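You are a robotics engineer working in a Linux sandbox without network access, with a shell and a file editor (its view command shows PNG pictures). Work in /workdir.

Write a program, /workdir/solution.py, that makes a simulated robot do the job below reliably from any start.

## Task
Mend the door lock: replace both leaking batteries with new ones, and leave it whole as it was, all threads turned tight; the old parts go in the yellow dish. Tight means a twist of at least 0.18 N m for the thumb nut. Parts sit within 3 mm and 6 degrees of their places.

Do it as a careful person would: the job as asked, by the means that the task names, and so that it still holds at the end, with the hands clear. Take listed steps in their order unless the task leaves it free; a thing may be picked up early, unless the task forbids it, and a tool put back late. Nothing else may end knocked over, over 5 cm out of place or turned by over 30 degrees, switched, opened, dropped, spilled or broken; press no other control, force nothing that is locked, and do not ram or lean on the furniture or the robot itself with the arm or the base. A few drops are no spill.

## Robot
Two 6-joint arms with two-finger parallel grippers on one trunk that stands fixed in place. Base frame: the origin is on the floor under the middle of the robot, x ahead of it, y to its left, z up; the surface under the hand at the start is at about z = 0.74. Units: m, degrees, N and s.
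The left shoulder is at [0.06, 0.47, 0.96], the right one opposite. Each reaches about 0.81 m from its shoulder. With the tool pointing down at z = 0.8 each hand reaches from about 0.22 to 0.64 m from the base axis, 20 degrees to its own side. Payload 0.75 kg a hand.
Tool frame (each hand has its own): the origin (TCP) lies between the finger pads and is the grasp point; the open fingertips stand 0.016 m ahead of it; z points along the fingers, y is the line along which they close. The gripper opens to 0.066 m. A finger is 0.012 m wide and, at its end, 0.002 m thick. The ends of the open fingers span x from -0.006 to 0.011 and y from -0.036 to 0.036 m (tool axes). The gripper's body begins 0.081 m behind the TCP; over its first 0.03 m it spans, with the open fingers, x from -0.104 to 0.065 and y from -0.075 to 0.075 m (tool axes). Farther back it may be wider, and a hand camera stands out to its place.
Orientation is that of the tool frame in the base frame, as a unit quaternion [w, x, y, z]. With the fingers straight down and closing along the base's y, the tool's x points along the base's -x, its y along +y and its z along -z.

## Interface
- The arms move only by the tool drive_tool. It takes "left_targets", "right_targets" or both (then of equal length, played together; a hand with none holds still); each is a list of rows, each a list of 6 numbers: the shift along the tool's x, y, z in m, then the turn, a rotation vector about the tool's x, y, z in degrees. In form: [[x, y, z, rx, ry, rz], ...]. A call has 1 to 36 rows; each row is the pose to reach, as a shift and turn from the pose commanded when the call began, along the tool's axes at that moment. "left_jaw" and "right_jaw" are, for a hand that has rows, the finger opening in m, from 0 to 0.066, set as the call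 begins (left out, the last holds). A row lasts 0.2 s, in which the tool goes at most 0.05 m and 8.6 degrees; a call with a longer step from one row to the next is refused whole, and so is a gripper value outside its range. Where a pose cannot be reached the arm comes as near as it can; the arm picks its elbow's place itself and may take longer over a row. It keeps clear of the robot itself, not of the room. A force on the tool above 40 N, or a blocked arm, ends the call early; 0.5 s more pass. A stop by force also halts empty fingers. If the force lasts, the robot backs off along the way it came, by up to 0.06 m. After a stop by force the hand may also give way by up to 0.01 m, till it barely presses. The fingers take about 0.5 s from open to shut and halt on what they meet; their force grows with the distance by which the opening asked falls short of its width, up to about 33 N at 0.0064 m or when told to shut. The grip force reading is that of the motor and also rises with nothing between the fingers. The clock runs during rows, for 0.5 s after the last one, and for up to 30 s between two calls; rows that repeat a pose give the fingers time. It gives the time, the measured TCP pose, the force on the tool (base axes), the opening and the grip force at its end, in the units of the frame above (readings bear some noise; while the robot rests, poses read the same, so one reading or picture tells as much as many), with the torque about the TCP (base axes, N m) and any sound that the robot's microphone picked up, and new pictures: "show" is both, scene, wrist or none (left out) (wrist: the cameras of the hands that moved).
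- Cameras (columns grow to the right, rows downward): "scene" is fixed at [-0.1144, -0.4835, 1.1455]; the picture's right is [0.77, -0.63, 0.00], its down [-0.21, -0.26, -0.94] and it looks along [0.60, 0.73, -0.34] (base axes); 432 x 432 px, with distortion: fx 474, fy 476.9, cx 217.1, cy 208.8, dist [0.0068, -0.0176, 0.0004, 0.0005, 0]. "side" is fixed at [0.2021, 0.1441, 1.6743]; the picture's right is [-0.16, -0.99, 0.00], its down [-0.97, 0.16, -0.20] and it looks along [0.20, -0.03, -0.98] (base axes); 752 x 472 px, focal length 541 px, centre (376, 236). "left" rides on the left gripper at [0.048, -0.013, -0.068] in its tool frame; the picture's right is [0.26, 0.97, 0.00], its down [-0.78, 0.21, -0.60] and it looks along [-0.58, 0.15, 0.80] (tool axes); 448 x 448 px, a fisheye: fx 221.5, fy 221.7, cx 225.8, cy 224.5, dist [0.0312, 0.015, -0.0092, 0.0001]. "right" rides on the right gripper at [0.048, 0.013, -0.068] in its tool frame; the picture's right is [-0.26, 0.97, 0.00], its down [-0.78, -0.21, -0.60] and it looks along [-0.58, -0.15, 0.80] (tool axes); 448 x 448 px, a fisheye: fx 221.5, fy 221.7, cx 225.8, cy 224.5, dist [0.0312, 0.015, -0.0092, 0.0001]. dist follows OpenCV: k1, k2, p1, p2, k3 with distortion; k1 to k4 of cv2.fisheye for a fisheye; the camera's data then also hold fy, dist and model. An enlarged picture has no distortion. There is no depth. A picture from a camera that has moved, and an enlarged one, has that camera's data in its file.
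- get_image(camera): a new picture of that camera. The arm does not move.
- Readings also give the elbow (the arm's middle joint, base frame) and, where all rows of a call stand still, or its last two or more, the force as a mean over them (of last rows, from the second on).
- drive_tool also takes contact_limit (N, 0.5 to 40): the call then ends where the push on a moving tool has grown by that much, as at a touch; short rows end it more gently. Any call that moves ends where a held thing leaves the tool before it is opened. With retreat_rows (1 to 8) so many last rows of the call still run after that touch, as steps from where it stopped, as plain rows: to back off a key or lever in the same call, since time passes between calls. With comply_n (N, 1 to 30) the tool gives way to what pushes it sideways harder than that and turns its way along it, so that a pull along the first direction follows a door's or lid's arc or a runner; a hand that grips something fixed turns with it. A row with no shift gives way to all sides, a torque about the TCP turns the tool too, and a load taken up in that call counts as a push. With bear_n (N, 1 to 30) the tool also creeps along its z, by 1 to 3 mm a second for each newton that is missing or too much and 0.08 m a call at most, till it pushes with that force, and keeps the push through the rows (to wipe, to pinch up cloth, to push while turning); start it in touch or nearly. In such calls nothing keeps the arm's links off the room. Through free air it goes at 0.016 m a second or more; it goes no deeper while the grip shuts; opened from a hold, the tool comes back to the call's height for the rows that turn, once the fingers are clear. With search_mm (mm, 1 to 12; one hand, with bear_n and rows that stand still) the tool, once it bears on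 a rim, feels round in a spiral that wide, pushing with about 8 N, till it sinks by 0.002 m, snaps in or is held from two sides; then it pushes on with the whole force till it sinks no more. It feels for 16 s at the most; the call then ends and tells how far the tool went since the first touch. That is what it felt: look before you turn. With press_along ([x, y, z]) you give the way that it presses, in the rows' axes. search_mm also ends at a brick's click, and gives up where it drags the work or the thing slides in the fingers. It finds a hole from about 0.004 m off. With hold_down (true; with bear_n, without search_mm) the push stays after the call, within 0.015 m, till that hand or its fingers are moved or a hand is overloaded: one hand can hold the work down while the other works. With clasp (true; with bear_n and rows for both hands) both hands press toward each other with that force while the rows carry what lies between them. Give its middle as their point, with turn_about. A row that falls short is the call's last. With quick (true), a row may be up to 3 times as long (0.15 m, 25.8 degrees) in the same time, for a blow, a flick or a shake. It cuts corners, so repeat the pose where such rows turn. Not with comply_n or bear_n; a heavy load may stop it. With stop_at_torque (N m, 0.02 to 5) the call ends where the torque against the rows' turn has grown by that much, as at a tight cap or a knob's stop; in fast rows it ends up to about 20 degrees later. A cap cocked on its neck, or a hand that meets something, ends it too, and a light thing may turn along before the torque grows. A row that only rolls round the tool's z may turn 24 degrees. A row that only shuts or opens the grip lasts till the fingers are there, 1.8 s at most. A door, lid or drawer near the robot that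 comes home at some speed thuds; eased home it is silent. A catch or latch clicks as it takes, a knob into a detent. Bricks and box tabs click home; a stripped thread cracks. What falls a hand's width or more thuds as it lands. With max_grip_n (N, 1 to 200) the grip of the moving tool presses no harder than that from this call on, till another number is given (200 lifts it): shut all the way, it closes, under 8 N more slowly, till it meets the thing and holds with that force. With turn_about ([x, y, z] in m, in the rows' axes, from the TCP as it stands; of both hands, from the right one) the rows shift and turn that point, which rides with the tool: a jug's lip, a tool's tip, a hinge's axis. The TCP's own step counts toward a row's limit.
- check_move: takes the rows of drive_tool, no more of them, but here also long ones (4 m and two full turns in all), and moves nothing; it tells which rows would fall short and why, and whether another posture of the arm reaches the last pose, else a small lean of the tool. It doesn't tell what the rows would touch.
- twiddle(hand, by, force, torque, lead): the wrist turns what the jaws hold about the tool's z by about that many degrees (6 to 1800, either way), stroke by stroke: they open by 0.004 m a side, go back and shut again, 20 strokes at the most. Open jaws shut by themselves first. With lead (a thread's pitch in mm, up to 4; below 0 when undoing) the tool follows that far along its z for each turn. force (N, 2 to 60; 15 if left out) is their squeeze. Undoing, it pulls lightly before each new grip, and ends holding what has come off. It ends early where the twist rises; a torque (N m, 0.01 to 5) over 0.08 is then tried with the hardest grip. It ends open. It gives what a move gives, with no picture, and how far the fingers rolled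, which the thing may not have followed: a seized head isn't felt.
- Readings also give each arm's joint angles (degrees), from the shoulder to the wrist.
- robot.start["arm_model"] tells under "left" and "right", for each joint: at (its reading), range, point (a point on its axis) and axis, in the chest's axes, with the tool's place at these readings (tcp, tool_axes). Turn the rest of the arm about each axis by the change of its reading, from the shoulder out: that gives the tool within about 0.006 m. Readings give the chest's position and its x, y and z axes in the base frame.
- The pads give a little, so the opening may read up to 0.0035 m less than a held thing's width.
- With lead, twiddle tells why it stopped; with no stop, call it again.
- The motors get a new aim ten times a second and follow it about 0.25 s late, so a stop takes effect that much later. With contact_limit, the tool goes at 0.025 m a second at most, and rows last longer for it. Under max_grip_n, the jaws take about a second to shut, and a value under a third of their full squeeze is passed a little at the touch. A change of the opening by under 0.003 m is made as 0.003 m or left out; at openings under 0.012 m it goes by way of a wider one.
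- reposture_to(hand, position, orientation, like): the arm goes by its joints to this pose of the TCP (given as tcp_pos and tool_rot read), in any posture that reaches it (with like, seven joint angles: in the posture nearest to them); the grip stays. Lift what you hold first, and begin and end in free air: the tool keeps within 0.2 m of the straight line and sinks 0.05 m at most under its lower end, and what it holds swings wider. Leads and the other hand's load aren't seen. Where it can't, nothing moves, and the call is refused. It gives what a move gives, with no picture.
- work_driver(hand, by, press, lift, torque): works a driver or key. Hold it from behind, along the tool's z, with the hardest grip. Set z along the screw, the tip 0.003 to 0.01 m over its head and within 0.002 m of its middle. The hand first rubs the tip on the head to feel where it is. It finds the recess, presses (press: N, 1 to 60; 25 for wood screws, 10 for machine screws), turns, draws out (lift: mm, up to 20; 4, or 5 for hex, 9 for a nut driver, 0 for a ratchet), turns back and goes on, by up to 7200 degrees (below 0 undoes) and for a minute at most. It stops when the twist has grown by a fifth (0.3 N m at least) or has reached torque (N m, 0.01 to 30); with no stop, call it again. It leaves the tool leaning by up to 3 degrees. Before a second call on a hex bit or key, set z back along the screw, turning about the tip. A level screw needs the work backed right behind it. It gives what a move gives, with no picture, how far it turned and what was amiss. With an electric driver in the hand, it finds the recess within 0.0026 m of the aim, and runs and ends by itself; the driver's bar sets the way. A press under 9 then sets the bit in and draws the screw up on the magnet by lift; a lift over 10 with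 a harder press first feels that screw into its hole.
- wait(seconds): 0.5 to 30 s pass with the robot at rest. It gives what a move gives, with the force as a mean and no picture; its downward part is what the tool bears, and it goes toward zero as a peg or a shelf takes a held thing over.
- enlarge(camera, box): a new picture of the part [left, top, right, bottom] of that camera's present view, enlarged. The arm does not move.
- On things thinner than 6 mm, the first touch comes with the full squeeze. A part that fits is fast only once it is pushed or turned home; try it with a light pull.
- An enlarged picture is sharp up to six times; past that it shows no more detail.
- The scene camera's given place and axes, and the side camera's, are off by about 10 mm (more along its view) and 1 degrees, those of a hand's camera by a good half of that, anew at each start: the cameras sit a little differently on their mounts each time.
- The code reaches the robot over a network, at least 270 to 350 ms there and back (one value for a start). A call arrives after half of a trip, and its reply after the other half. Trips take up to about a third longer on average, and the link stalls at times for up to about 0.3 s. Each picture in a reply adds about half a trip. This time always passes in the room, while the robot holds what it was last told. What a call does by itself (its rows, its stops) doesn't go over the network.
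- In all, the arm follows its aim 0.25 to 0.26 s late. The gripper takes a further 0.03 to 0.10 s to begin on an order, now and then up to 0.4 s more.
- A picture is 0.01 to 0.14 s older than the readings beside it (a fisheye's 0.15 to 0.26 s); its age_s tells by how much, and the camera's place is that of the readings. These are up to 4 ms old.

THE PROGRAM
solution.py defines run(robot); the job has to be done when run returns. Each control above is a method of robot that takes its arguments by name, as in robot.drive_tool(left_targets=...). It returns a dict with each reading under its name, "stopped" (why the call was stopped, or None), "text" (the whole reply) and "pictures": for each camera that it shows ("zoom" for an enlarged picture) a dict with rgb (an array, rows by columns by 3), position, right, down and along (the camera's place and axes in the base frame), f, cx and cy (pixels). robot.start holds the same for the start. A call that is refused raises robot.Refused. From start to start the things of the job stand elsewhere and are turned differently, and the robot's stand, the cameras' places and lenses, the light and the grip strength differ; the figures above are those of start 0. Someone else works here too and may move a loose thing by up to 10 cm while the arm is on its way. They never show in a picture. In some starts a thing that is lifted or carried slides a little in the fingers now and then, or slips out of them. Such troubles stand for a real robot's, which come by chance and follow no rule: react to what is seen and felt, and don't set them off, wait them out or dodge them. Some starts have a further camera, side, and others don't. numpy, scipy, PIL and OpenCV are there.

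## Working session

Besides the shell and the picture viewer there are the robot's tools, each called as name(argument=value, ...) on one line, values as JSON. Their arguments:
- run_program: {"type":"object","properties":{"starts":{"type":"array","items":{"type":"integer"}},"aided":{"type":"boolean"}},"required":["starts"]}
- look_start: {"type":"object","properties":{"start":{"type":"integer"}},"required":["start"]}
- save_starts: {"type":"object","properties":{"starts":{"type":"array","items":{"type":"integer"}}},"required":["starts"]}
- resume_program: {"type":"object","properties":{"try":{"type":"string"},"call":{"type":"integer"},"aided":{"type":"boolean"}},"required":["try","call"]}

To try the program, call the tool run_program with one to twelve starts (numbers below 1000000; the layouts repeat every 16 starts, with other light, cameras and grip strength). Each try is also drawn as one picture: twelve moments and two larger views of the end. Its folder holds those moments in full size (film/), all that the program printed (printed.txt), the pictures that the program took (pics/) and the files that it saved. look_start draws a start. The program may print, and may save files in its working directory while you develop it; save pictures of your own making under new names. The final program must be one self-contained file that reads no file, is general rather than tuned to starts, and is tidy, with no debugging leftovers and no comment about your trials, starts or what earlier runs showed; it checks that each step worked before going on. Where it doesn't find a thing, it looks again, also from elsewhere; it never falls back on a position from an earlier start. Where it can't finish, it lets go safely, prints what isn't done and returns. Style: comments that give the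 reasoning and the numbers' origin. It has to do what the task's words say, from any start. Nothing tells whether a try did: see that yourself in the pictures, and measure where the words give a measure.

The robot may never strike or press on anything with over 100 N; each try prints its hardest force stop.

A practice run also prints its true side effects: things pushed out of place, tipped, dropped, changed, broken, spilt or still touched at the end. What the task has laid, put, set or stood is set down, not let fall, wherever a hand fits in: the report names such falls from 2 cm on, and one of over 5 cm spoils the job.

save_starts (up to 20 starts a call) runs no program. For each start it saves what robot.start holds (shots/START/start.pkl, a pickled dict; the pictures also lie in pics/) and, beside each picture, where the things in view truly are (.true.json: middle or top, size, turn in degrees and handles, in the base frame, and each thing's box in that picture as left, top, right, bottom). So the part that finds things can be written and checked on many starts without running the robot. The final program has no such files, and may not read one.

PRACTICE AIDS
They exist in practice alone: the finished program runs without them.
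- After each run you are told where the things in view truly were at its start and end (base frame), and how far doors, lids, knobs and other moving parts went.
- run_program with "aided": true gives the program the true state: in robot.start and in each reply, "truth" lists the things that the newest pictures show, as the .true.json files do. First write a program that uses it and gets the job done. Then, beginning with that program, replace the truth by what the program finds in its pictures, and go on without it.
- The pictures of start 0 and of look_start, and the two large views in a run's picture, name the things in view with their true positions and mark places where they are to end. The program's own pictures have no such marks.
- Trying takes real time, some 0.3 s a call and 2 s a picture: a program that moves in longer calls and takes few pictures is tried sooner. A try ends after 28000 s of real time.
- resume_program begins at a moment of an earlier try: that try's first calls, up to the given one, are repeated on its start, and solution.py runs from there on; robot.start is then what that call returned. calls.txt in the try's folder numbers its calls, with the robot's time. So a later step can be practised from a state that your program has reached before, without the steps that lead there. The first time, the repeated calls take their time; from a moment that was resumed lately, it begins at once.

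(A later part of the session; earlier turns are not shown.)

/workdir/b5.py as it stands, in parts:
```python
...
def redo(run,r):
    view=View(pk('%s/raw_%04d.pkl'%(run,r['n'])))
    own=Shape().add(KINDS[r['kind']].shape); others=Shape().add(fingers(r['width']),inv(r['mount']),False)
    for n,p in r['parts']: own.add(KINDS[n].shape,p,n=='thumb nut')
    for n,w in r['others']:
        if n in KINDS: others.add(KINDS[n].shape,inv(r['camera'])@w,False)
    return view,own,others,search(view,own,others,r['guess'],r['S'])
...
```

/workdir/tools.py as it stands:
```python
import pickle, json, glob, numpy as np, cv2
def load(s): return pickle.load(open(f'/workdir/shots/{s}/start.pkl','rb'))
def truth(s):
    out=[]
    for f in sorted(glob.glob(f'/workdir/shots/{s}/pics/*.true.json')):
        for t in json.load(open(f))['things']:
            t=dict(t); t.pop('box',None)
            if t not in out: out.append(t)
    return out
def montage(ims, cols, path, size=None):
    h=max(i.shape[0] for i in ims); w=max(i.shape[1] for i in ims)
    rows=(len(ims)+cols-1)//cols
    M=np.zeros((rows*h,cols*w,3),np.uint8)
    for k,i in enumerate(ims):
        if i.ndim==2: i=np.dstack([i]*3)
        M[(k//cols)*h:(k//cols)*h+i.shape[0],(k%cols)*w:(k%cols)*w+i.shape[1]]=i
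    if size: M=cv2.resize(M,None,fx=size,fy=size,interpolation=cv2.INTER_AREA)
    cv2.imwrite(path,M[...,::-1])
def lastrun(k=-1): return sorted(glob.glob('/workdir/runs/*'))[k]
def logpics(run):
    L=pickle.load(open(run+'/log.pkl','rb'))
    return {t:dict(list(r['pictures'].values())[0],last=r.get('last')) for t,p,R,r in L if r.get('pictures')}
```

View /workdir/runs/023_start4/film.png

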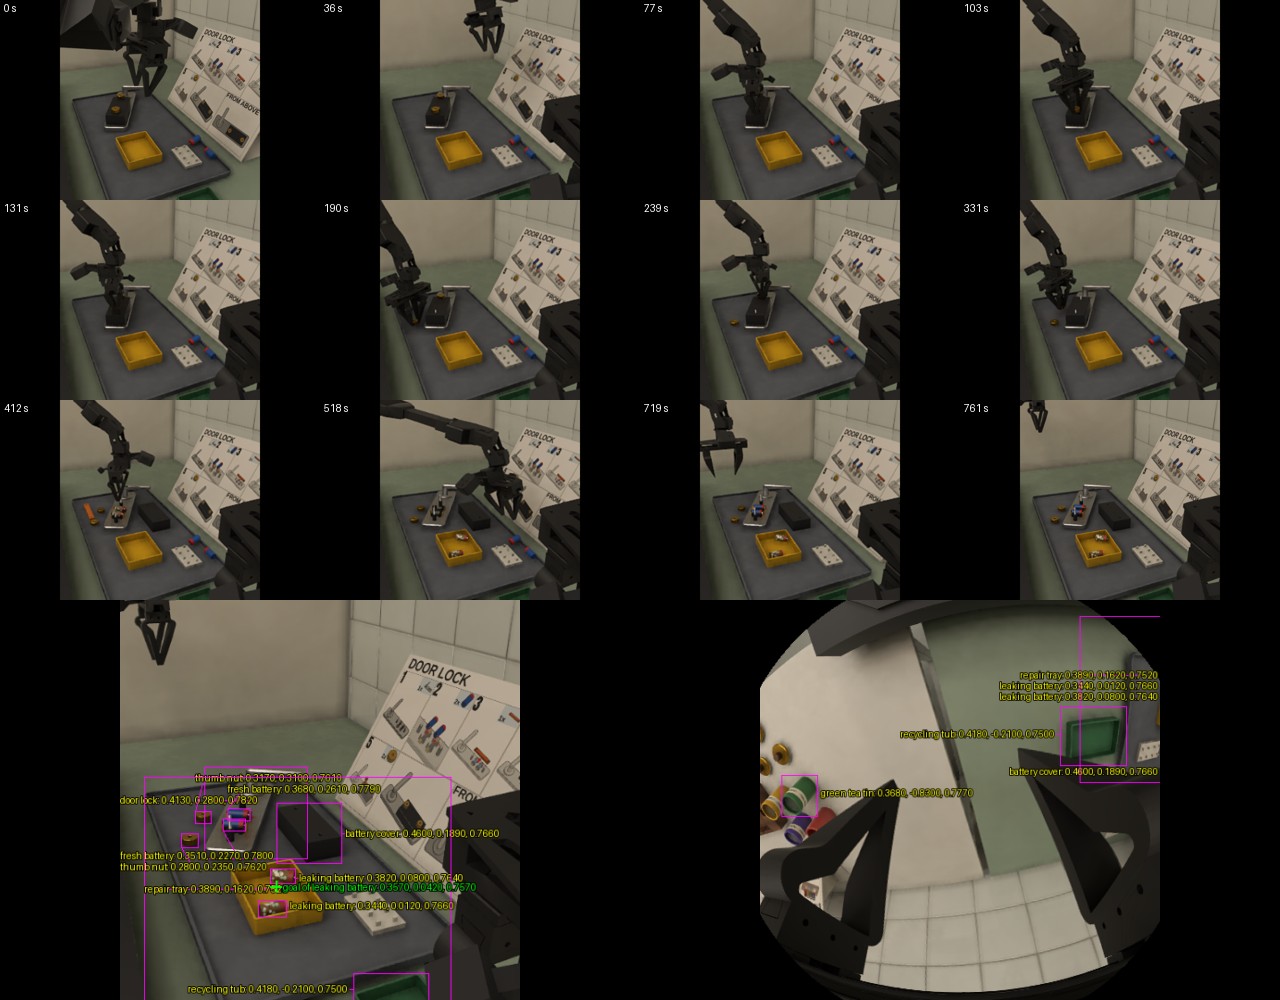

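```bash
cd /workdir; R=runs/023_start4; sed -n 174,262p $R/log.txt | cut -c1-200
```

```text
STEP 3 lay_aside strap
   cheapest 0.21 ['left', 0, 0, 0]
   see #168 l lock       share 0.69 n 311 chi 1 moved [ 0.  -0.2  0.1] [-0.2 -0.1 -0.3]
   see #168 l strap      share 0.94 n 153 chi 0 moved [-0.1  0.2 -0.1] [0.  0.1 0. ]
   at grip #171 t 387 p [360.26 239.79 798.41] err [-2.39  1.02 -0.65] rot [0.25 0.23 0.12] w 27.0 F [-4.4  2.3 -3.5] q6 -83
      shut #172 t 389 p [361.27 239.41 799.03]  w 14.8 F [-1.7  2.   0.8] q6 -83
   see #174 l lock       share 0.66 n 136 chi 1 moved [ 0.2 -1.2  0.2] [-0.1 -0.1 -0.3]
    lifted #174 t 392 p [361.19 239.57 819.16] err [-0.09  0.16 20.13] rot [-0.05 -0.2  -0.28] w 14.8 F [-2.6  2.7 -3.9] q6 -83
      truth [('door l', [0.412, 0.28, 0.778], -115.0, 0)]
      lock moved 0.66 [ 0.24 -1.24  0.25] [-0.06 -0.13 -0.28]
   see #176 l strap      share 0.87 n 100 chi 1 moved [-0.5  0.1  0. ] [ 0.  -1.7 -0.2]
   cheapest 2.06 [array([0.28, 0.32, 0.75]), np.float64(269.8776985474367), 0]
   see #178 l strap      share 0.91 n 99 chi 0 moved [ 0.  0. -0.] [-0.   0.5 -0. ]
      down #180 t 403 p [279.72 319.64 763.15] err [0.55 0.08 0.06] rot [ 0.1   0.01 -0.17] w 14.8 F [ 2.  -1.5 -1.1] q6 -58
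   see #183 l strap      share 0.94 n 168 chi 0 moved [ 0.6 -0.3 -0.3] [-0.2  0.   0.1]
CHECKPOINT 4 call 183
STEP 4 throw_out leaking cell
   cheapest 9.58 ['left', 0, 0, 0]
   see #185 l lock       share 0.86 n 411 chi 1 moved [-0.8 -0.7  0.4] [-0.1  0.1 -0.3]
   see #185 l leaking cell share 0.57 n 59 chi 1 moved [ 0.7 -0.2  0.3] [ 0.  -0.  -0.1]
   at grip #190 t 423 p [374.9  258.1  782.55] err [-0.38  0.61  0.62] rot [-0.01  0.16  0.04] w 27.8 F [-7.   3.9 -1.2] q6 3
      shut #191 t 424 p [374.95 257.75 782.57]  w 15.5 F [-0.2 -0.1  0.5] q6 3
     lever #192 t 426 p [373.48 258.57 784.93] err [-1.47  0.82  2.36] rot [-3.34 -7.03 -0.17] w 15.5 F [ 14.8  -8.6 -13.5] q6 6
      truth [('door l', [0.412, 0.28, 0.778], -115.0, 0), ('leakin', [0.368, 0.261, 0.775], -115.0, 7), ('leakin', [0.352, 0.226, 0.773], -115.0, 0)]
   #193 drive_tool: None ['heard: pop']
     lever #193 t 429 p [369.78 260.94 790.98] err [-5.17  3.19  8.41] rot [ -8.38 -17.88  -0.12] w 15.5 F [ 9.7 -7.3 -7.7] q6 19
      truth [('door l', [0.412, 0.28, 0.778], -115.0, 0), ('leakin', [0.366, 0.262, 0.781], -114.0, 19), ('leakin', [0.352, 0.226, 0.773], -115.0, 0)]
     lever #194 t 431 p [371.71 260.32 795.09] err [-3.25  2.57 12.52] rot [ -8.38 -18.02   0.09] w 15.5 F [  1.    0.6 -11.3] q6 19
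      truth [('door l', [0.412, 0.28, 0.778], -115.0, 0), ('leakin', [0.368, 0.261, 0.786], -114.0, 19), ('leakin', [0.352, 0.226, 0.773], -115.0, 0)]
   see #196 l lock       share 0.82 n 321 chi 1 moved [ 0.1 -0.4 -0. ] [-0.2 -0.1 -0.1]
    lifted #196 t 434 p [374.85 257.69 800.46] err [-0.1  -0.06 17.88] rot [-0.    0.16  0.06] w 15.5 F [-6.5  3.5 -0.8] q6 3
      truth [('door l', [0.412, 0.28, 0.778], -115.0, 0)]
      lock moved 0.82 [ 0.07 -0.41 -0.05] [-0.23 -0.07 -0.09]
   see #198 l leaking cell share 0.71 n 39 chi 6 moved [-1.4 -0.1  2.2] [0.  2.5 0.4]
   cheapest 0.13 [array([0.36, 0.04, 0.75]), np.float64(329.5511472789468), 0]
   see #200 l leaking cell share 0.69 n 39 chi 1 moved [ 0.1  0.  -0.2] [0.  0.5 0.4]
   see #201 l yellow dish share 0.95 n 165 chi 22 moved [ 0.1 -7.5 -1.9] [-0.8  0.3  0.3]
      down #205 t 451 p [363.42  40.95 768.78] err [ 0.41 -0.43  1.63] rot [-0.08 -0.11  0.08] w 15.5 F [-3.4  4.8  0.9] q6 19
   see #208 l leaking cell share 0.69 n 74 chi 3 moved [-1.3 -2.2  1.2] [-0.   0.4 -1. ]
CHECKPOINT 5 call 208
STEP 5 throw_out leaking cell
   cheapest 9.43 ['left', 0, 0, 0]
   see #210 l lock       share 0.74 n 512 chi 9 moved [ 2.4 -3.8  0.4] [-0.6 -0.3  0.1]
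   see #210 l leaking cell share 0.74 n 64 chi 0 moved [ 0.2 -0.2  0.3] [-0.   0.   0.1]
   at grip #217 t 474 p [357.95 222.66 781.46] err [ 0.36 -0.57 -0.42] rot [ 0.08 -0.12  0.1 ] w 27.5 F [-2.   2.9 -2. ] q6 9
      shut #218 t 475 p [358.17 222.88 781.56]  w 15.5 F [ 2.6 -1.1 -0.4] q6 9
     lever #219 t 477 p [356.29 223.83 783.47] err [-1.88  0.96  1.91] rot [-3.14 -6.79  0.02] w 15.5 F [ 12.8 -10.  -15.1] q6 13
      truth [('door l', [0.412, 0.28, 0.778], -115.0, 0), ('leakin', [0.351, 0.226, 0.775], -114.0, 6)]
     lever #220 t 480 p [352.26 226.15 786.61] err [-5.91  3.27  5.05] rot [ -7.77 -17.49  -0.1 ] w 15.5 F [ 10.2 -11.  -16. ] q6 33
      truth [('door l', [0.41, 0.28, 0.778], -115.0, 0), ('leakin', [0.349, 0.228, 0.778], -115.0, 15)]
   #221 drive_tool: None ['heard: pop']
     lever #221 t 482 p [354.59 226.89 795.73] err [-3.58  4.02 14.17] rot [ -8.35 -17.94   0.2 ] w 15.5 F [ 6.2 -6.1 -8.7] q6 31
      truth [('door l', [0.409, 0.281, 0.778], -116.0, 0), ('leakin', [0.351, 0.228, 0.787], -115.0, 16)]
   see #223 l lock       share 0.83 n 407 chi 7 moved [-0.2 -4.6  0.2] [-0.2  0.  -1.3]
    lifted #223 t 486 p [356.82 223.99 799.68] err [-1.35  1.11 18.12] rot [0.01 0.05 0.31] w 15.5 F [-4.2  1.7 -2.4] q6 9
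      truth [('door l', [0.409, 0.281, 0.778], -116.0, 0)]
      lock moved 0.83 [-0.16 -4.62  0.17] [-0.21  0.02 -1.34]
   see #225 l leaking cell share 0.83 n 39 chi 10 moved [-0.8 -0.1  2.4] [0.  6.1 0.6]
   cheapest 0.77 [array([0.34, 0.01, 0.75]), np.float64(359.8375960485362), 0]
   see #227 l leaking cell share 0.79 n 39 chi 1 moved [0.  0.  0.1] [0.  1.7 0.4]
   see #228 l yellow dish share 0.83 n 145 chi 7 moved [ 0.5 -4.  -1. ] [-0.3 -0.1 -0.1]
      down #232 t 504 p [345.47  13.84 767.77] err [ 0.88 -0.31  0.8 ] rot [-0.15 -0.25 -0.08] w 15.5 F [ 3.8 -5.2  2.4] q6 58
   see #235 l leaking cell share 0.64 n 74 chi 21 moved [ 2.3 -2.2  5.4] [-0.2 -0.3 -0.3]
CHECKPOINT 6 call 235
STEP 6 install fresh cell
   cheapest 2.16 ['left', 0, 10, 10]
   see #237 l tray       share 0.61 n 57 chi 17 moved [-2.2  3.7  0.5] [1.  0.4 1.6]
   see #237 l cell rest  share 0.99 n 97 chi 4 moved [-0.7  1.6  0.6] [ 0.   0.  -0.2]
   see #237 l yellow dish share 0.88 n 129 chi 74 moved [5.3 2.8 4.6] [ 0.9 -0.  -0.2]
   see #237 l yellow dish share 0.94 n 128 chi 8 moved [5.5 7.2 1.5] [0.4 0.2 0.7]
   see #237 l fresh cell share 0.85 n 74 chi 12 moved [-0.3 -2.4 -0.3] [-0.1  0.4  0.1]
   cheapest 2.16 ['left', 0, 10, 10]
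   see #239 l fresh cell share 0.89 n 73 chi 6 moved [-0.2  0.1 -1.4] [0.  1.8 0.1]
   at grip #243 t 530 p [513.56  19.98 765.47] err [ 0.79  0.08 -1.96] rot [ 0.14  0.06 -0.12] w 27.6 F [ 16.3 -16.   -2.9] q6 -131
      shut #244 t 532 p [512.59  20.38 765.55]  w 15.5 F [ 2.  -1.7 -0.7] q6 -131
   see #246 l fresh cell share 0.83 n 37 chi 5 moved [ 0.3 -0.1 -0. ] [0.  0.2 1. ]
   see #249 l fresh cell share 0.93 n 37 chi 2 moved [ 0.  -0.   0.1] [-0.  -0.4  0.8]
   see #250 l lock       share 0.86 n 496 chi 43 moved [ 0.7 -4.8  5.1] [-1.7 -0.5 -2. ]
      over #250 t 543 p [375.19 257.95 822.52] err [ 1.4   0.44 -6.  ] rot [-0.7  -1.63  2.47] w 15.5 F [-4.   1.1 -3.8] q6 3
   see #253 l fresh cell share 0.92 n 37 chi 0 moved [-0.3 -0.   0.4] [-0. -0.  0.]
   see #254 l lock       share 0.89 n 379 chi 14 moved [ 0.4 -1.   0.3] [-0.6 -0.3 -0.1]
      over #254 t 548 p [373.82 257.74 801.75] err [ 0.06  0.45 -0.4 ] rot [0.08 0.18 0.63] w 15.5 F [-0.9  0.6 -2.9] q6 -0
  lined up #254 t 548 p [373.82 257.74 801.75] err [ 0.06  0.45 -0.4 ] rot [0.08 0.18 0.63] w 15.5 F [-0.9  0.6 -2.9] q6 -0
        in #255 t 552 p [375.15 257.08 794.64] err [ 1.28 -0.19 14.49] rot [-0.09 -0.15  0.36] w 15.5 F [2.1 0.5 6.5] q6 -0
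        in #256 t 554 p [373.49 257.   787.56] err [-0.38 -0.28  7.4 ] rot [0.11 0.12 0.16] w 15.5 F [-2.8  2.5 12.3] q6 -0
   #257 drive_tool: None ['heard: snap']
        in #257 t 557 p [373.41 257.   783.63] err [-0.46 -0.28  3.48] rot [ 0.04 -0.04 -0.07] w 15.5 F [-8.1  2.8 18.3] q6 -1
        in #258 t 559 p [373.8  256.61 782.21] err [-0.07 -0.66  2.06] rot [ 0.05  0.04 -0.  ] w 15.5 F [-15.4   9.5  22.4] q6 -1
        in #259 t 562 p [374.25 256.61 781.68] err [ 0.39 -0.67  1.52] rot [-0.11 -0.23 -0.05] w 15.5 F [-9.6  4.4 33. ] q6 -1
```

```bash
cd /workdir; R=runs/023_start4; python3 - <<'EOF'
from tools import *
R='runs/023_start4'
ims=[]
for n in (183,185,196,210,223,237,328,330):
    try: im=pickle.load(open(R+'/raw_%04d.pkl'%n,'rb'))['rgb'].copy()
    except Exception as e: print(e); continue
    im=np.clip((im/255.)**.7*255,0,255).astype('u1')
    cv2.putText(im,str(n),(4,14),0,.5,(255,255,255),1); ims.append(im)
montage(ims,4,'m.png',.8)
EOF
ls $R/film; sed -n 205,237p $R/calls.txt | cut -c1-160
```

```text
[Errno 2] No such file or directory: 'runs/023_start4/raw_0330.pkl'
00_0s.png
01_36s.png
02_77s.png
03_103s.png
04_131s.png
05_190s.png
06_239s.png
07_331s.png
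08_412s.png
09_518s.png
10_719s.png
11_761s.png
205 451.0 s drive_tool
206 452.9 s drive_tool
207 455.2 s drive_tool
208 455.5 s enlarge
209 459.3 s drive_tool
210 459.8 s enlarge
211 462.6 s drive_tool
212 464.3 s drive_tool
213 466.0 s drive_tool
214 467.8 s drive_tool
215 469.5 s drive_tool
216 471.1 s drive_tool
217 473.5 s drive_tool
218 475.4 s drive_tool
219 477.3 s drive_tool
220 480.2 s drive_tool
221 482.5 s drive_tool
222 486.3 s drive_tool
223 486.8 s enlarge
224 489.4 s drive_tool
225 489.9 s enlarge
226 495.3 s drive_tool
227 495.7 s enlarge
228 496.4 s enlarge
229 498.6 s drive_tool
230 500.7 s drive_tool
231 502.5 s drive_tool
232 504.2 s drive_tool
233 506.2 s drive_tool
234 508.4 s drive_tool
235 508.8 s enlarge
236 517.5 s drive_tool
237 517.9 s enlarge
```

View /workdir/m.png

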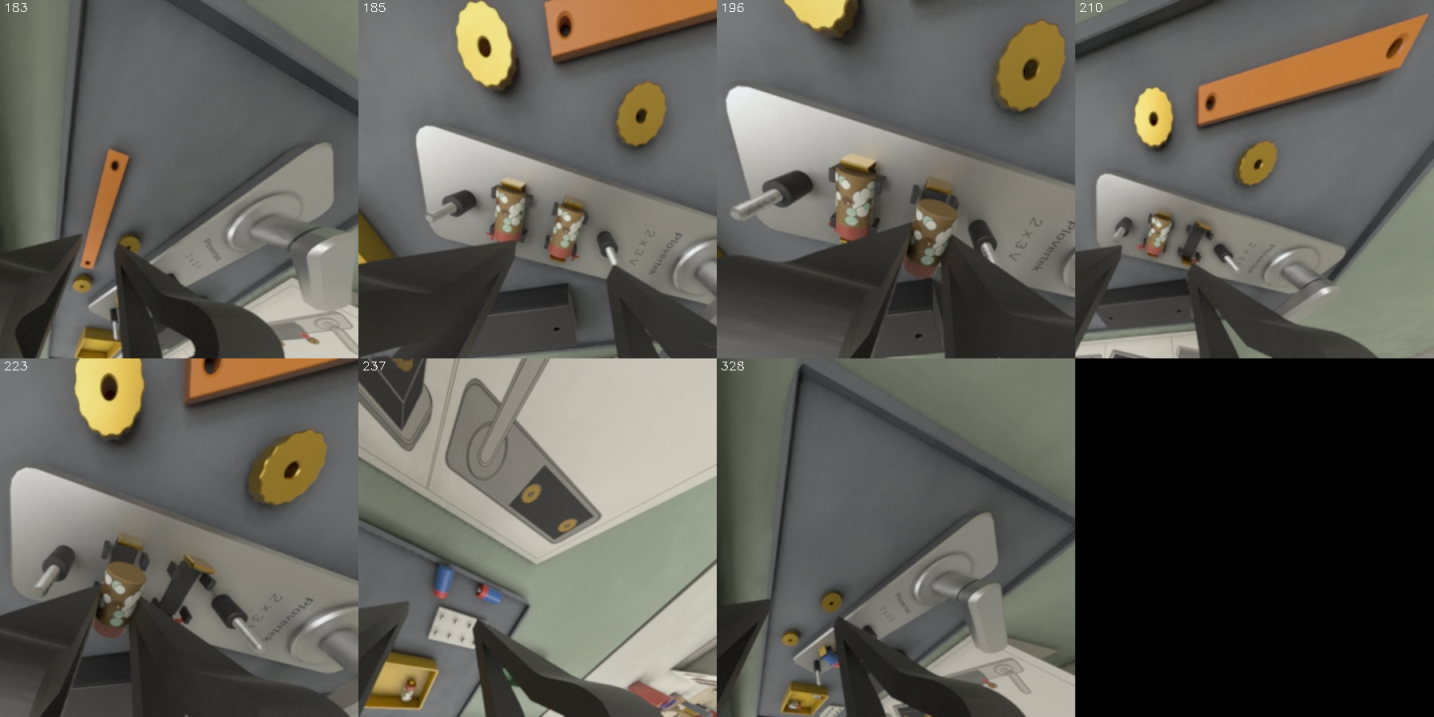

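```bash
cd /workdir; R=runs/023_start1; grep -n "SETBACK\|STEP" $R/log.txt | cut -c1-100; awk '/STEP 8/,/STEP 9/' $R/log.txt | cut -c1-170 | grep -v "cheapest\|truth" | head -40
```

```text
60:STEP 0 lay_aside thumb nut
110:STEP 1 lay_aside thumb nut
160:STEP 2 lay_aside cover
172:STEP 3 lay_aside strap
188:STEP 4 throw_out leaking cell
212:STEP 5 throw_out leaking cell
236:STEP 6 install fresh cell
267:STEP 7 install fresh cell
310:STEP 8 install strap
333:SETBACK the strap did not go in
350:STEP 9 install cover
377:STEP 10 install thumb nut
401:SETBACK the thumb nut did not go in
466:STEP 11 install thumb nut
547:SETBACK the thumb nut is not where it was
581:SETBACK the left arm was stopped in row 8 (left hand): the force on the tool passed its limit at
586:SETBACK the thumb nut slipped out of the fingers
603:SETBACK the left arm was stopped in row 8 (left hand): the force on the tool passed its limit at
607:SETBACK the thumb nut slipped out of the fingers
628:SETBACK the thumb nut is not where it was
647:SETBACK the lock is not where it was
649:SETBACK the thumb nut slipped out of the fingers
STEP 8 install strap
   see #324 l tray       share 0.78 n 61 chi 3 moved [-1.  -0.7  1. ] [-0.2 -0.  -0.9]
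   see #324 l cell rest  share 0.00 n 52 chi 0 moved [ 0.   0.2 -0.3] [ 0.  0. -0.]
   see #324 l cell rest  share 0.17 n 59 chi 13 moved [-10.  -12.3   0.7] [-0.1 -0.1 -0.7]
   see #324 l yellow dish share 0.89 n 201 chi 1 moved [ 0.4 -1.  -0.4] [-0.1 -0.   0.2]
   see #324 l strap      share 0.95 n 168 chi 0 moved [ 0.4  0.3 -0. ] [-0.1 -0.1  0.1]
   see #326 l strap      share 0.93 n 168 chi 0 moved [ 0.  -0.1 -0.3] [-0.1  0.   0.1]
   at grip #333 t 735 p [278.88 109.01 762.25] err [-1.29  1.76 -0.94] rot [0.5  0.45 0.07] w 26.2 F [-5.3  4.1  2.5] q6 -38
      shut #334 t 737 p [280.04 108.22 762.56]  w 14.9 F [-3.  7.  1.] q6 -38
   see #336 l strap      share 0.89 n 80 chi 0 moved [0.4 0.1 0.1] [ 0.  -0.3 -0.2]
   see #340 l strap      share 0.88 n 82 chi 1 moved [-0.2 -0.1 -0.8] [ 0.  -0.4 -0.1]
   see #341 l lock       share 0.77 n 154 chi 2 moved [-0.7 -0.6  0.8] [-0.1  0.1  0.1]
      over #341 t 746 p [383.8   70.8  833.18] err [ 1.12 -0.54 -0.78] rot [-0.43 -0.39 -0.08] w 14.9 F [ 0.4  0.4 -0.7] q6 -23
   see #344 l strap      share 0.89 n 82 chi 0 moved [-0.1  0.  -0.2] [ 0.1 -0.2 -0.1]
   see #345 l lock       share 0.79 n 129 chi 0 moved [-0.2 -0.2  0.1] [ 0. -0. -0.]
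      over #345 t 750 p [382.86  71.09 825.97] err [ 0.35 -0.2  -0.2 ] rot [-0.31 -0.11 -0.1 ] w 14.9 F [-1.3  1.7 -1.5] q6 -23
  lined up #345 t 750 p [382.86  71.09 825.97] err [ 0.35 -0.2  -0.2 ] rot [-0.31 -0.11 -0.1 ] w 14.9 F [-1.3  1.7 -1.5] q6 -23
        in #346 t 754 p [384.44  70.08 820.17] err [ 1.91 -1.11 20.  ] rot [-0.42 -0.44  0.2 ] w 14.9 F [ 1.6 -1.6  6.8] q6 -22
        in #347 t 756 p [384.44  70.16 819.29] err [ 1.9  -1.03 19.12] rot [-0.46 -0.46 -0.18] w 14.9 F [-4.5  5.5 13. ] q6 -23
        in #348 t 759 p [384.41  70.15 819.04] err [ 1.87 -1.04 18.87] rot [-0.58 -0.44 -0.1 ] w 14.9 F [-1.5  3.  16.7] q6 -23
        in #349 t 761 p [384.39  70.06 818.85] err [ 1.86 -1.13 18.68] rot [-0.58 -0.45 -0.04] w 14.9 F [-0.9  2.  20.3] q6 -23
SETBACK the strap did not go in
   see #351 l strap      share 0.88 n 82 chi 0 moved [-0.  -0.  -0.1] [ 0.1 -0.2 -0.1]
   see #353 l strap      share 0.88 n 82 chi 0 moved [-0.  -0.  -0.1] [ 0.1 -0.  -0. ]
   see #354 l lock       share 0.75 n 142 chi 1 moved [0.5 0.1 0.3] [ 0.  -0.1  0.1]
      over #354 t 766 p [382.45  70.72 836.21] err [-0.26 -0.25  1.83] rot [-0.41 -0.29  0.24] w 14.9 F [-3.3  3.3 -1.6] q6 -22
   see #356 l strap      share 0.89 n 82 chi 0 moved [-0.  -0.   0.1] [ 0.  -0.2 -0. ]
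   see #357 l lock       share 0.81 n 127 chi 1 moved [-0.4 -0.1  0.1] [ 0.  -0.  -0.1]
      over #357 t 769 p [382.86  71.16 826.59] err [ 0.37 -0.05  0.27] rot [-0.15 -0.01  0.01] w 14.9 F [-2.8  3.6 -1.1] q6 -23
  lined up #357 t 769 p [382.86  71.16 826.59] err [ 0.37 -0.05  0.27] rot [-0.15 -0.01  0.01] w 14.9 F [-2.8  3.6 -1.1] q6 -23
        in #358 t 773 p [383.25  71.23 818.13] err [ 0.74  0.13 17.81] rot [-0.04 -0.1   0.06] w 14.9 F [0.3 1.4 4.6] q6 -22
        in #359 t 775 p [382.95  70.4  810.2 ] err [ 0.43 -0.7   9.88] rot [-0.02 -0.06 -0.07] w 14.9 F [ 1.4 -2.   5.5] q6 -22
        in #360 t 777 p [383.15  70.48 802.53] err [ 0.63 -0.62  2.2 ] rot [ 0.12  0.02 -0.1 ] w 14.9 F [ 2.3 -1.4  7.1] q6 -22
        in #361 t 779 p [382.87  70.4  798.21] err [ 0.36 -0.7  -2.12] rot [0.1  0.11 0.17] w 14.9 F [-0.7  2.1  7.9] q6 -22
   see #366 l lock       share 0.73 n 311 chi 2 moved [ 0.3  0.1 -0.6] [-0.   0.1 -0.1]
   see #366 l strap      share 0.97 n 140 chi 1 moved [ 0.6  0.1 -1.9] [ 0.3 -0.1  0.6]
      SEATED strap 0.97 [ 0.6   0.11 -1.89] [ 0.32 -0.14  0.61]
CHECKPOINT 9 call 366
STEP 9 install cover
```

```bash
cd /workdir; R=runs/023_start1; awk '/STEP 10/,0' $R/log.txt | cut -c1-170 | grep -v "cheapest" | head -120
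```

```text
STEP 10 install thumb nut
   see #395 l tray       share 0.80 n 33 chi 2 moved [ 0.2 -1.   0.2] [-0.2 -0.  -0.2]
   see #395 l cell rest  share 0.00 n 0 chi 0 moved [0. 0. 0.] [-0. -0.  0.]
   see #395 l cell rest  share 0.00 n 0 chi 0 moved [0. 0. 0.] [-0. -0.  0.]
   see #395 l yellow dish share 0.00 n 0 chi 0 moved [0. 0. 0.] [ 0. -0. -0.]
   see #395 l yellow dish share 0.00 n 0 chi 0 moved [0. 0. 0.] [ 0. -0. -0.]
   see #395 l thumb nut  share 0.92 n 56 chi 0 moved [ 0.5 -0.4  0.2] [-0. -0. -0.]
   see #397 l thumb nut  share 0.96 n 56 chi 1 moved [-0.4  0.5  0.1] [-0.1 -0.   0. ]
   at grip #400 t 852 p [466.03 124.73 764.27] err [ 0.17  0.95 -0.32] rot [-0.    0.23  0.23] w 36.0 F [-0.7  1.2 -1.6] q6 -4
      shut #401 t 854 p [466.4  124.9  764.62]  w 24.8 F [ 1.3 -0.8  0.2] q6 -3
   see #403 l thumb nut  share 0.91 n 41 chi 1 moved [ 0.3  0.2 -1.1] [ 0.5 -0.7  0. ]
   see #405 l thumb nut  share 0.94 n 41 chi 0 moved [-0.1  0.2 -0.2] [0.8 0.2 0. ]
   see #406 l lock       share 0.89 n 124 chi 7 moved [ 1.5 -0.3 -1.3] [ 0.1 -0.5  0.3]
      over #406 t 861 p [394.19  26.69 835.11] err [-0.86  1.71 -1.23] rot [ 1.02 -0.51 -0.36] w 24.8 F [ 4.5 -5.7 -1.6] q6 59
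   see #408 l thumb nut  share 0.95 n 42 chi 0 moved [-0.1  0.2 -0.3] [0.5 0.1 0. ]
   see #409 l lock       share 0.86 n 118 chi 1 moved [ 0.1  0.  -0.1] [ 0.1 -0.1 -0.1]
      over #409 t 864 p [395.44  25.5  827.28] err [ 0.66  0.65 -1.4 ] rot [ 0.4  -0.34 -0.02] w 24.8 F [ 12.6 -15.3  -0.3] q6 59
  lined up #413 t 871 p [394.74  24.44 828.83] err [-0.04 -0.42  0.16] rot [-0.04 -0.08  0.07] w 24.8 F [-7.7  9.  -3.8] q6 59
        in #414 t 874 p [394.73  24.43 823.81] err [-0.05 -0.38  2.83] rot [-0.16 -0.07  0.04] w 24.8 F [ 4.3 -5.5  8.3] q6 59
        in #415 t 876 p [394.84  24.64 823.5 ] err [ 0.05 -0.17  2.52] rot [-0.17 -0.07  0.06] w 24.8 F [ 2.  -2.  13.1] q6 59
        in #416 t 878 p [394.95  24.84 823.21] err [0.16 0.03 2.23] rot [-0.16 -0.05  0.01] w 24.8 F [-5.3  7.1 12.3] q6 59
        in #417 t 880 p [395.15  24.92 823.01] err [0.37 0.11 2.04] rot [-0.11 -0.02  0.02] w 24.8 F [-10.5  14.1  12.6] q6 59
SETBACK the thumb nut did not go in
   see #419 l thumb nut  share 0.94 n 42 chi 0 moved [-0.   0.2 -0.4] [0.3 0.  0. ]
   see #421 l thumb nut  share 0.96 n 42 chi 0 moved [-0.   0.1 -0.2] [0.3 0.  0. ]
   see #422 l lock       share 0.88 n 123 chi 3 moved [-0.1 -0.7 -0.3] [ 0.  -0.1  0.2]
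      over #422 t 885 p [394.01  24.48 839.95] err [-0.18 -0.31  2.75] rot [ 0.06 -0.31 -0.26] w 24.8 F [-9.6 10.8 -2.6] q6 59
   see #424 l thumb nut  share 0.97 n 42 chi 0 moved [-0.   0.1 -0.1] [0.2 0.1 0. ]
   see #425 l lock       share 0.87 n 119 chi 1 moved [ 0.2  0.3 -0.1] [ 0.1 -0.1 -0.1]
      over #425 t 888 p [394.21  24.39 828.8 ] err [-0.08 -0.31 -0.5 ] rot [ 0.22 -0.2   0.03] w 24.8 F [ 5.3 -5.6 -1. ] q6 59
  lined up #425 t 888 p [394.21  24.39 828.8 ] err [-0.08 -0.31 -0.5 ] rot [ 0.22 -0.2   0.03] w 24.8 F [ 5.3 -5.6 -1. ] q6 59
        in #426 t 892 p [395.56  25.3  822.62] err [1.27 0.64 1.03] rot [0.04 0.09 0.34] w 24.8 F [ 9.  -8.5 13.3] q6 58
   see #431 l lock       share 0.81 n 120 chi 10 moved [-1.4  0.6 -0.1] [-0.1  0.2 -0.5]
   see #431 l thumb nut  share 0.94 n 56 chi 1 moved [0.2 0.2 0.3] [0.  0.1 0. ]
      nut height 5.48
      back #435 t 912 p [395.24  26.23 819.65] err [0.22 0.25 0.18] rot [  -0.2     0.15 -176.72] w 36.4 F [-1.1  0.5 -0.8] q6 161
      shut #436 t 914 p [395.51  25.06 819.11]  w 24.4 F [ 4.1 -6.   0.6] q6 161
    turned #438 t 919 p [396.05  25.24 818.09]  w 24.4 F [-4.4  4.7  6.5] q6 -159
      truth [('door l', [0.41, 0.139, 0.778], -74.0, 0)]
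   see #442 l lock       share 0.84 n 124 chi 1 moved [ 0.1  0.  -0.3] [-0.1  0.   0. ]
   see #442 l thumb nut  share 0.95 n 56 chi 1 moved [0.3 0.1 0.3] [0.  0.1 0. ]
      nut height 4.78
      back #444 t 930 p [395.43  26.05 819.35] err [0.39 0.04 0.65] rot [  -0.14    0.04 -178.33] w 36.3 F [-5.9  7.4 -2.2] q6 160
      shut #445 t 932 p [395.25  25.94 819.56]  w 24.9 F [-10.9  13.4   1.3] q6 160
    turned #447 t 937 p [395.24  25.82 818.62]  w 24.9 F [-6.6  7.7  5.6] q6 -159
      truth [('door l', [0.41, 0.138, 0.778], -74.0, 0)]
   see #451 l lock       share 0.84 n 124 chi 1 moved [-0.1  0.2 -0.1] [-0.1 -0.  -0.1]
   see #451 l thumb nut  share 0.95 n 56 chi 1 moved [0.2 0.1 0.4] [0.  0.1 0. ]
      nut height 4.18
      back #452 t 947 p [395.01  25.84 818.52] err [-0.04 -0.29  0.47] rot [  -0.16   -0.04 -178.56] w 35.9 F [-2.4  2.  -2.4] q6 159
      shut #453 t 949 p [394.8   26.52 818.94]  w 24.2 F [-5.4  7.3  0.1] q6 159
    turned #455 t 955 p [394.85  25.92 817.85]  w 24.2 F [ 4.4 -5.9 10.2] q6 -159
      truth [('door l', [0.41, 0.138, 0.778], -74.0, 0)]
   see #459 l lock       share 0.83 n 125 chi 1 moved [ 0.3 -0.2 -0.2] [-0.   0.   0.1]
   see #459 l thumb nut  share 0.93 n 56 chi 1 moved [0.2 0.1 0.2] [0.  0.1 0. ]
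      nut height 3.48
      back #459 t 962 p [395.02  26.58 818.29] err [-0.01  0.7   0.98] rot [   0.2     0.19 -178.55] w 36.2 F [-7.7  8.5 -1.9] q6 160
      shut #460 t 965 p [394.84  26.29 818.69]  w 24.8 F [-10.4  12.7   0.2] q6 160
    turned #461 t 969 p [394.5   26.   817.81]  w 24.8 F [-4.3  5.   0. ] q6 -159
      truth [('door l', [0.41, 0.138, 0.778], -74.0, 0)]
   see #465 l lock       share 0.86 n 120 chi 2 moved [ 0.3 -0.5 -0.1] [-0.  -0.1  0.2]
   see #465 l thumb nut  share 0.95 n 56 chi 1 moved [0.2 0.  0.4] [ 0.   0.1 -0. ]
      nut height 2.89
      back #465 t 976 p [394.79  25.83 818.07] err [-0.01  0.26  1.35] rot [   0.52    0.03 -178.6 ] w 35.7 F [-5.4  6.3 -2.6] q6 160
      shut #466 t 979 p [394.69  25.87 818.29]  w 24.8 F [-4.5  4.4 -1.1] q6 160
    turned #467 t 983 p [394.37  25.65 817.49]  w 24.8 F [ 13.7 -17.9   2.4] q6 -159
      truth [('door l', [0.409, 0.138, 0.778], -74.0, 0)]
   see #471 l lock       share 0.82 n 124 chi 2 moved [-0.3 -0.2 -0.1] [-0.  -0.  -0.3]
   see #471 l thumb nut  share 0.91 n 56 chi 0 moved [0.1 0.  0.2] [0.  0.1 0. ]
      nut height 2.20
      back #473 t 994 p [394.61  25.68 817.5 ] err [0.27 0.   1.49] rot [  -0.12   -0.3  -178.56] w 36.7 F [-11.8  12.3  -2.1] q6 159
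      shut #474 t 996 p [394.22  25.42 817.8 ]  w 24.3 F [-2.7  2.5  0.2] q6 159
    turned #475 t 1000 p [394.42  25.62 817.13]  w 24.2 F [-8.9 10.3  0.2] q6 -159
      truth [('door l', [0.409, 0.138, 0.778], -74.0, 0)]
   see #479 l lock       share 0.83 n 124 chi 1 moved [ 0.1  0.1 -0.1] [-0.  -0.  -0.2]
   see #479 l thumb nut  share 0.93 n 56 chi 0 moved [0.1 0.  0.1] [0.  0.1 0. ]
      nut height 1.40
      back #480 t 1010 p [394.13  25.64 816.03] err [-0.15  0.14  0.83] rot [  -0.19   -0.06 -178.11] w 36.2 F [-1.2  2.5 -1.3] q6 160
      shut #481 t 1012 p [394.14  25.54 816.25]  w 24.9 F [-9.5 11.3  0.6] q6 160
   #482 drive_tool: stopped in row 21 (left hand): the torque grew by the amount asked; the commanded pose is now the measured one []
    turned #482 t 1018 p [393.57  25.4  816.07]  w 24.3 F [ 10.6 -12.3   4.1] q6 82
      truth [('door l', [0.409, 0.138, 0.778], -74.0, 0)]
      settled twist 0.31
   see #490 l lock       share 0.83 n 135 chi 5 moved [0.6 0.1 0.1] [ 0.  -0.2  0.6]
   see #490 l thumb nut  share 0.85 n 56 chi 1 moved [ 0.1 -0.3  1.6] [ 1.2  0.9 -0. ]
      SEATED thumb nut 0.85 [ 0.08 -0.3   1.57] [ 1.24  0.86 -0.  ]
CHECKPOINT 11 call 490
STEP 11 install thumb nut
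   see #492 l tray       share 0.87 n 53 chi 0 moved [ 0.3  0.9 -0.2] [ 0.2 -0.  -0.2]
   see #492 l cell rest  share 0.00 n 0 chi 0 moved [-0. -0.  0.] [-0. -0.  0.]
   see #492 l cell rest  share 0.00 n 0 chi 0 moved [-0. -0.  0.] [-0. -0.  0.]
   see #492 l yellow dish share 0.00 n 0 chi 0 moved [0. 0. 0.] [-0.  0.  0.]
   see #492 l yellow dish share 0.00 n 0 chi 0 moved [0. 0. 0.] [-0.  0.  0.]
   see #492 l thumb nut  share 0.93 n 56 chi 2 moved [-1.5 -0.5 -0.6] [-0.   0.1  0.1]
   see #494 l thumb nut  share 0.95 n 56 chi 1 moved [-0.2  0.3  0.8] [ 0.  -0.1  0. ]
   at grip #497 t 1046 p [427.47 174.93 763.54] err [-0.15 -0.46 -0.81] rot [ 0.02 -0.02  0.05] w 36.0 F [-5.9  4.4 -2.6] q6 -5
      shut #498 t 1048 p [427.93 174.68 763.95]  w 24.2 F [-4.3  4.3  0.3] q6 -5
   see #500 l thumb nut  share 0.94 n 39 chi 0 moved [ 0.6  0.3 -0.3] [ 0.3 -0.5  0. ]
   see #502 l thumb nut  share 0.96 n 39 chi 0 moved [-0.  -0.   0.1] [0.5 0.1 0. ]
   see #503 l lock       share 0.98 n 97 chi 2 moved [0.4 0.9 0.8] [ 0.2 -0.2 -0.1]
      over #503 t 1055 p [369.65 121.57 834.28] err [ 0.37 -0.96  0.24] rot [ 0.5  -0.58  0.13] w 24.2 F [ 1.8 -1.2 -3.7] q6 59
   see #505 l thumb nut  share 0.95 n 39 chi 0 moved [-0.   0.1 -0.1] [0.3 0.  0. ]
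   see #506 l lock       share 0.96 n 95 chi 1 moved [-0.2 -0.1  0.4] [ 0.1 -0.1  0.1]
      over #506 t 1057 p [369.45 122.02 826.36] err [ 0.55 -0.54  0.16] rot [ 0.18 -0.46  0.  ] w 24.2 F [ 2.2 -2.3 -2.3] q6 59
  lined up #511 t 1067 p [366.33 123.64 824.59] err [-2.57  1.08 -1.61] rot [0.34 0.48 0.14] w 24.2 F [-2.9  1.4 -4.7] q6 59
        in #512 t 1069 p [368.55 122.22 818.52] err [-0.36 -0.29  0.02] rot [ 0.09 -0.01 -0.14] w 24.2 F [ 1.8 -1.5  8.8] q6 58
   see #517 l lock       share 0.77 n 104 chi 6 moved [0.8 0.4 0. ] [0.3 0.  0.3]
   see #517 l thumb nut  share 0.90 n 56 chi 0 moved [ 0.2 -0.2  0.2] [-0.   0.1  0. ]
      nut height 5.42
      back #521 t 1089 p [368.31 121.82 817.39] err [-0.39 -0.01 -1.32] rot [  -0.11    0.07 -172.41] w 36.2 F [-1.6 -0.8 -0.2] q6 162
      shut #522 t 1091 p [368.49 121.8  817.37]  w 24.8 F [ 1.8 -1.8 -0.4] q6 162
    turned #524 t 1096 p [368.91 121.85 816.49]  w 24.8 F [ 1.5 -1.4 11.8] q6 -158
      truth [('door l', [0.409, 0.138, 0.778], -74.0, 0)]
   see #528 l lock       share 0.79 n 104 chi 4 moved [0.4 0.3 0.3] [0.3 0.  0.2]
   see #528 l thumb nut  share 0.91 n 56 chi 1 moved [ 0.1 -0.2  0.2] [-0.   0.1  0. ]
      nut height 4.67
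      back #529 t 1106 p [369.11 121.33 817.19] err [ 0.37 -0.24 -0.79] rot [   0.52    0.07 -173.92] w 35.7 F [ 3.7 -2.6  0.3] q6 161
      shut #530 t 1108 p [368.71 121.03 817.27]  w 24.4 F [ 2.4 -1.7 -0.3] q6 161
    turned #532 t 1113 p [369.86 121.4  815.98]  w 24.2 F [-1.7  2.9  6.6] q6 -158
      truth [('door l', [0.409, 0.138, 0.778], -74.0, 0)]
```

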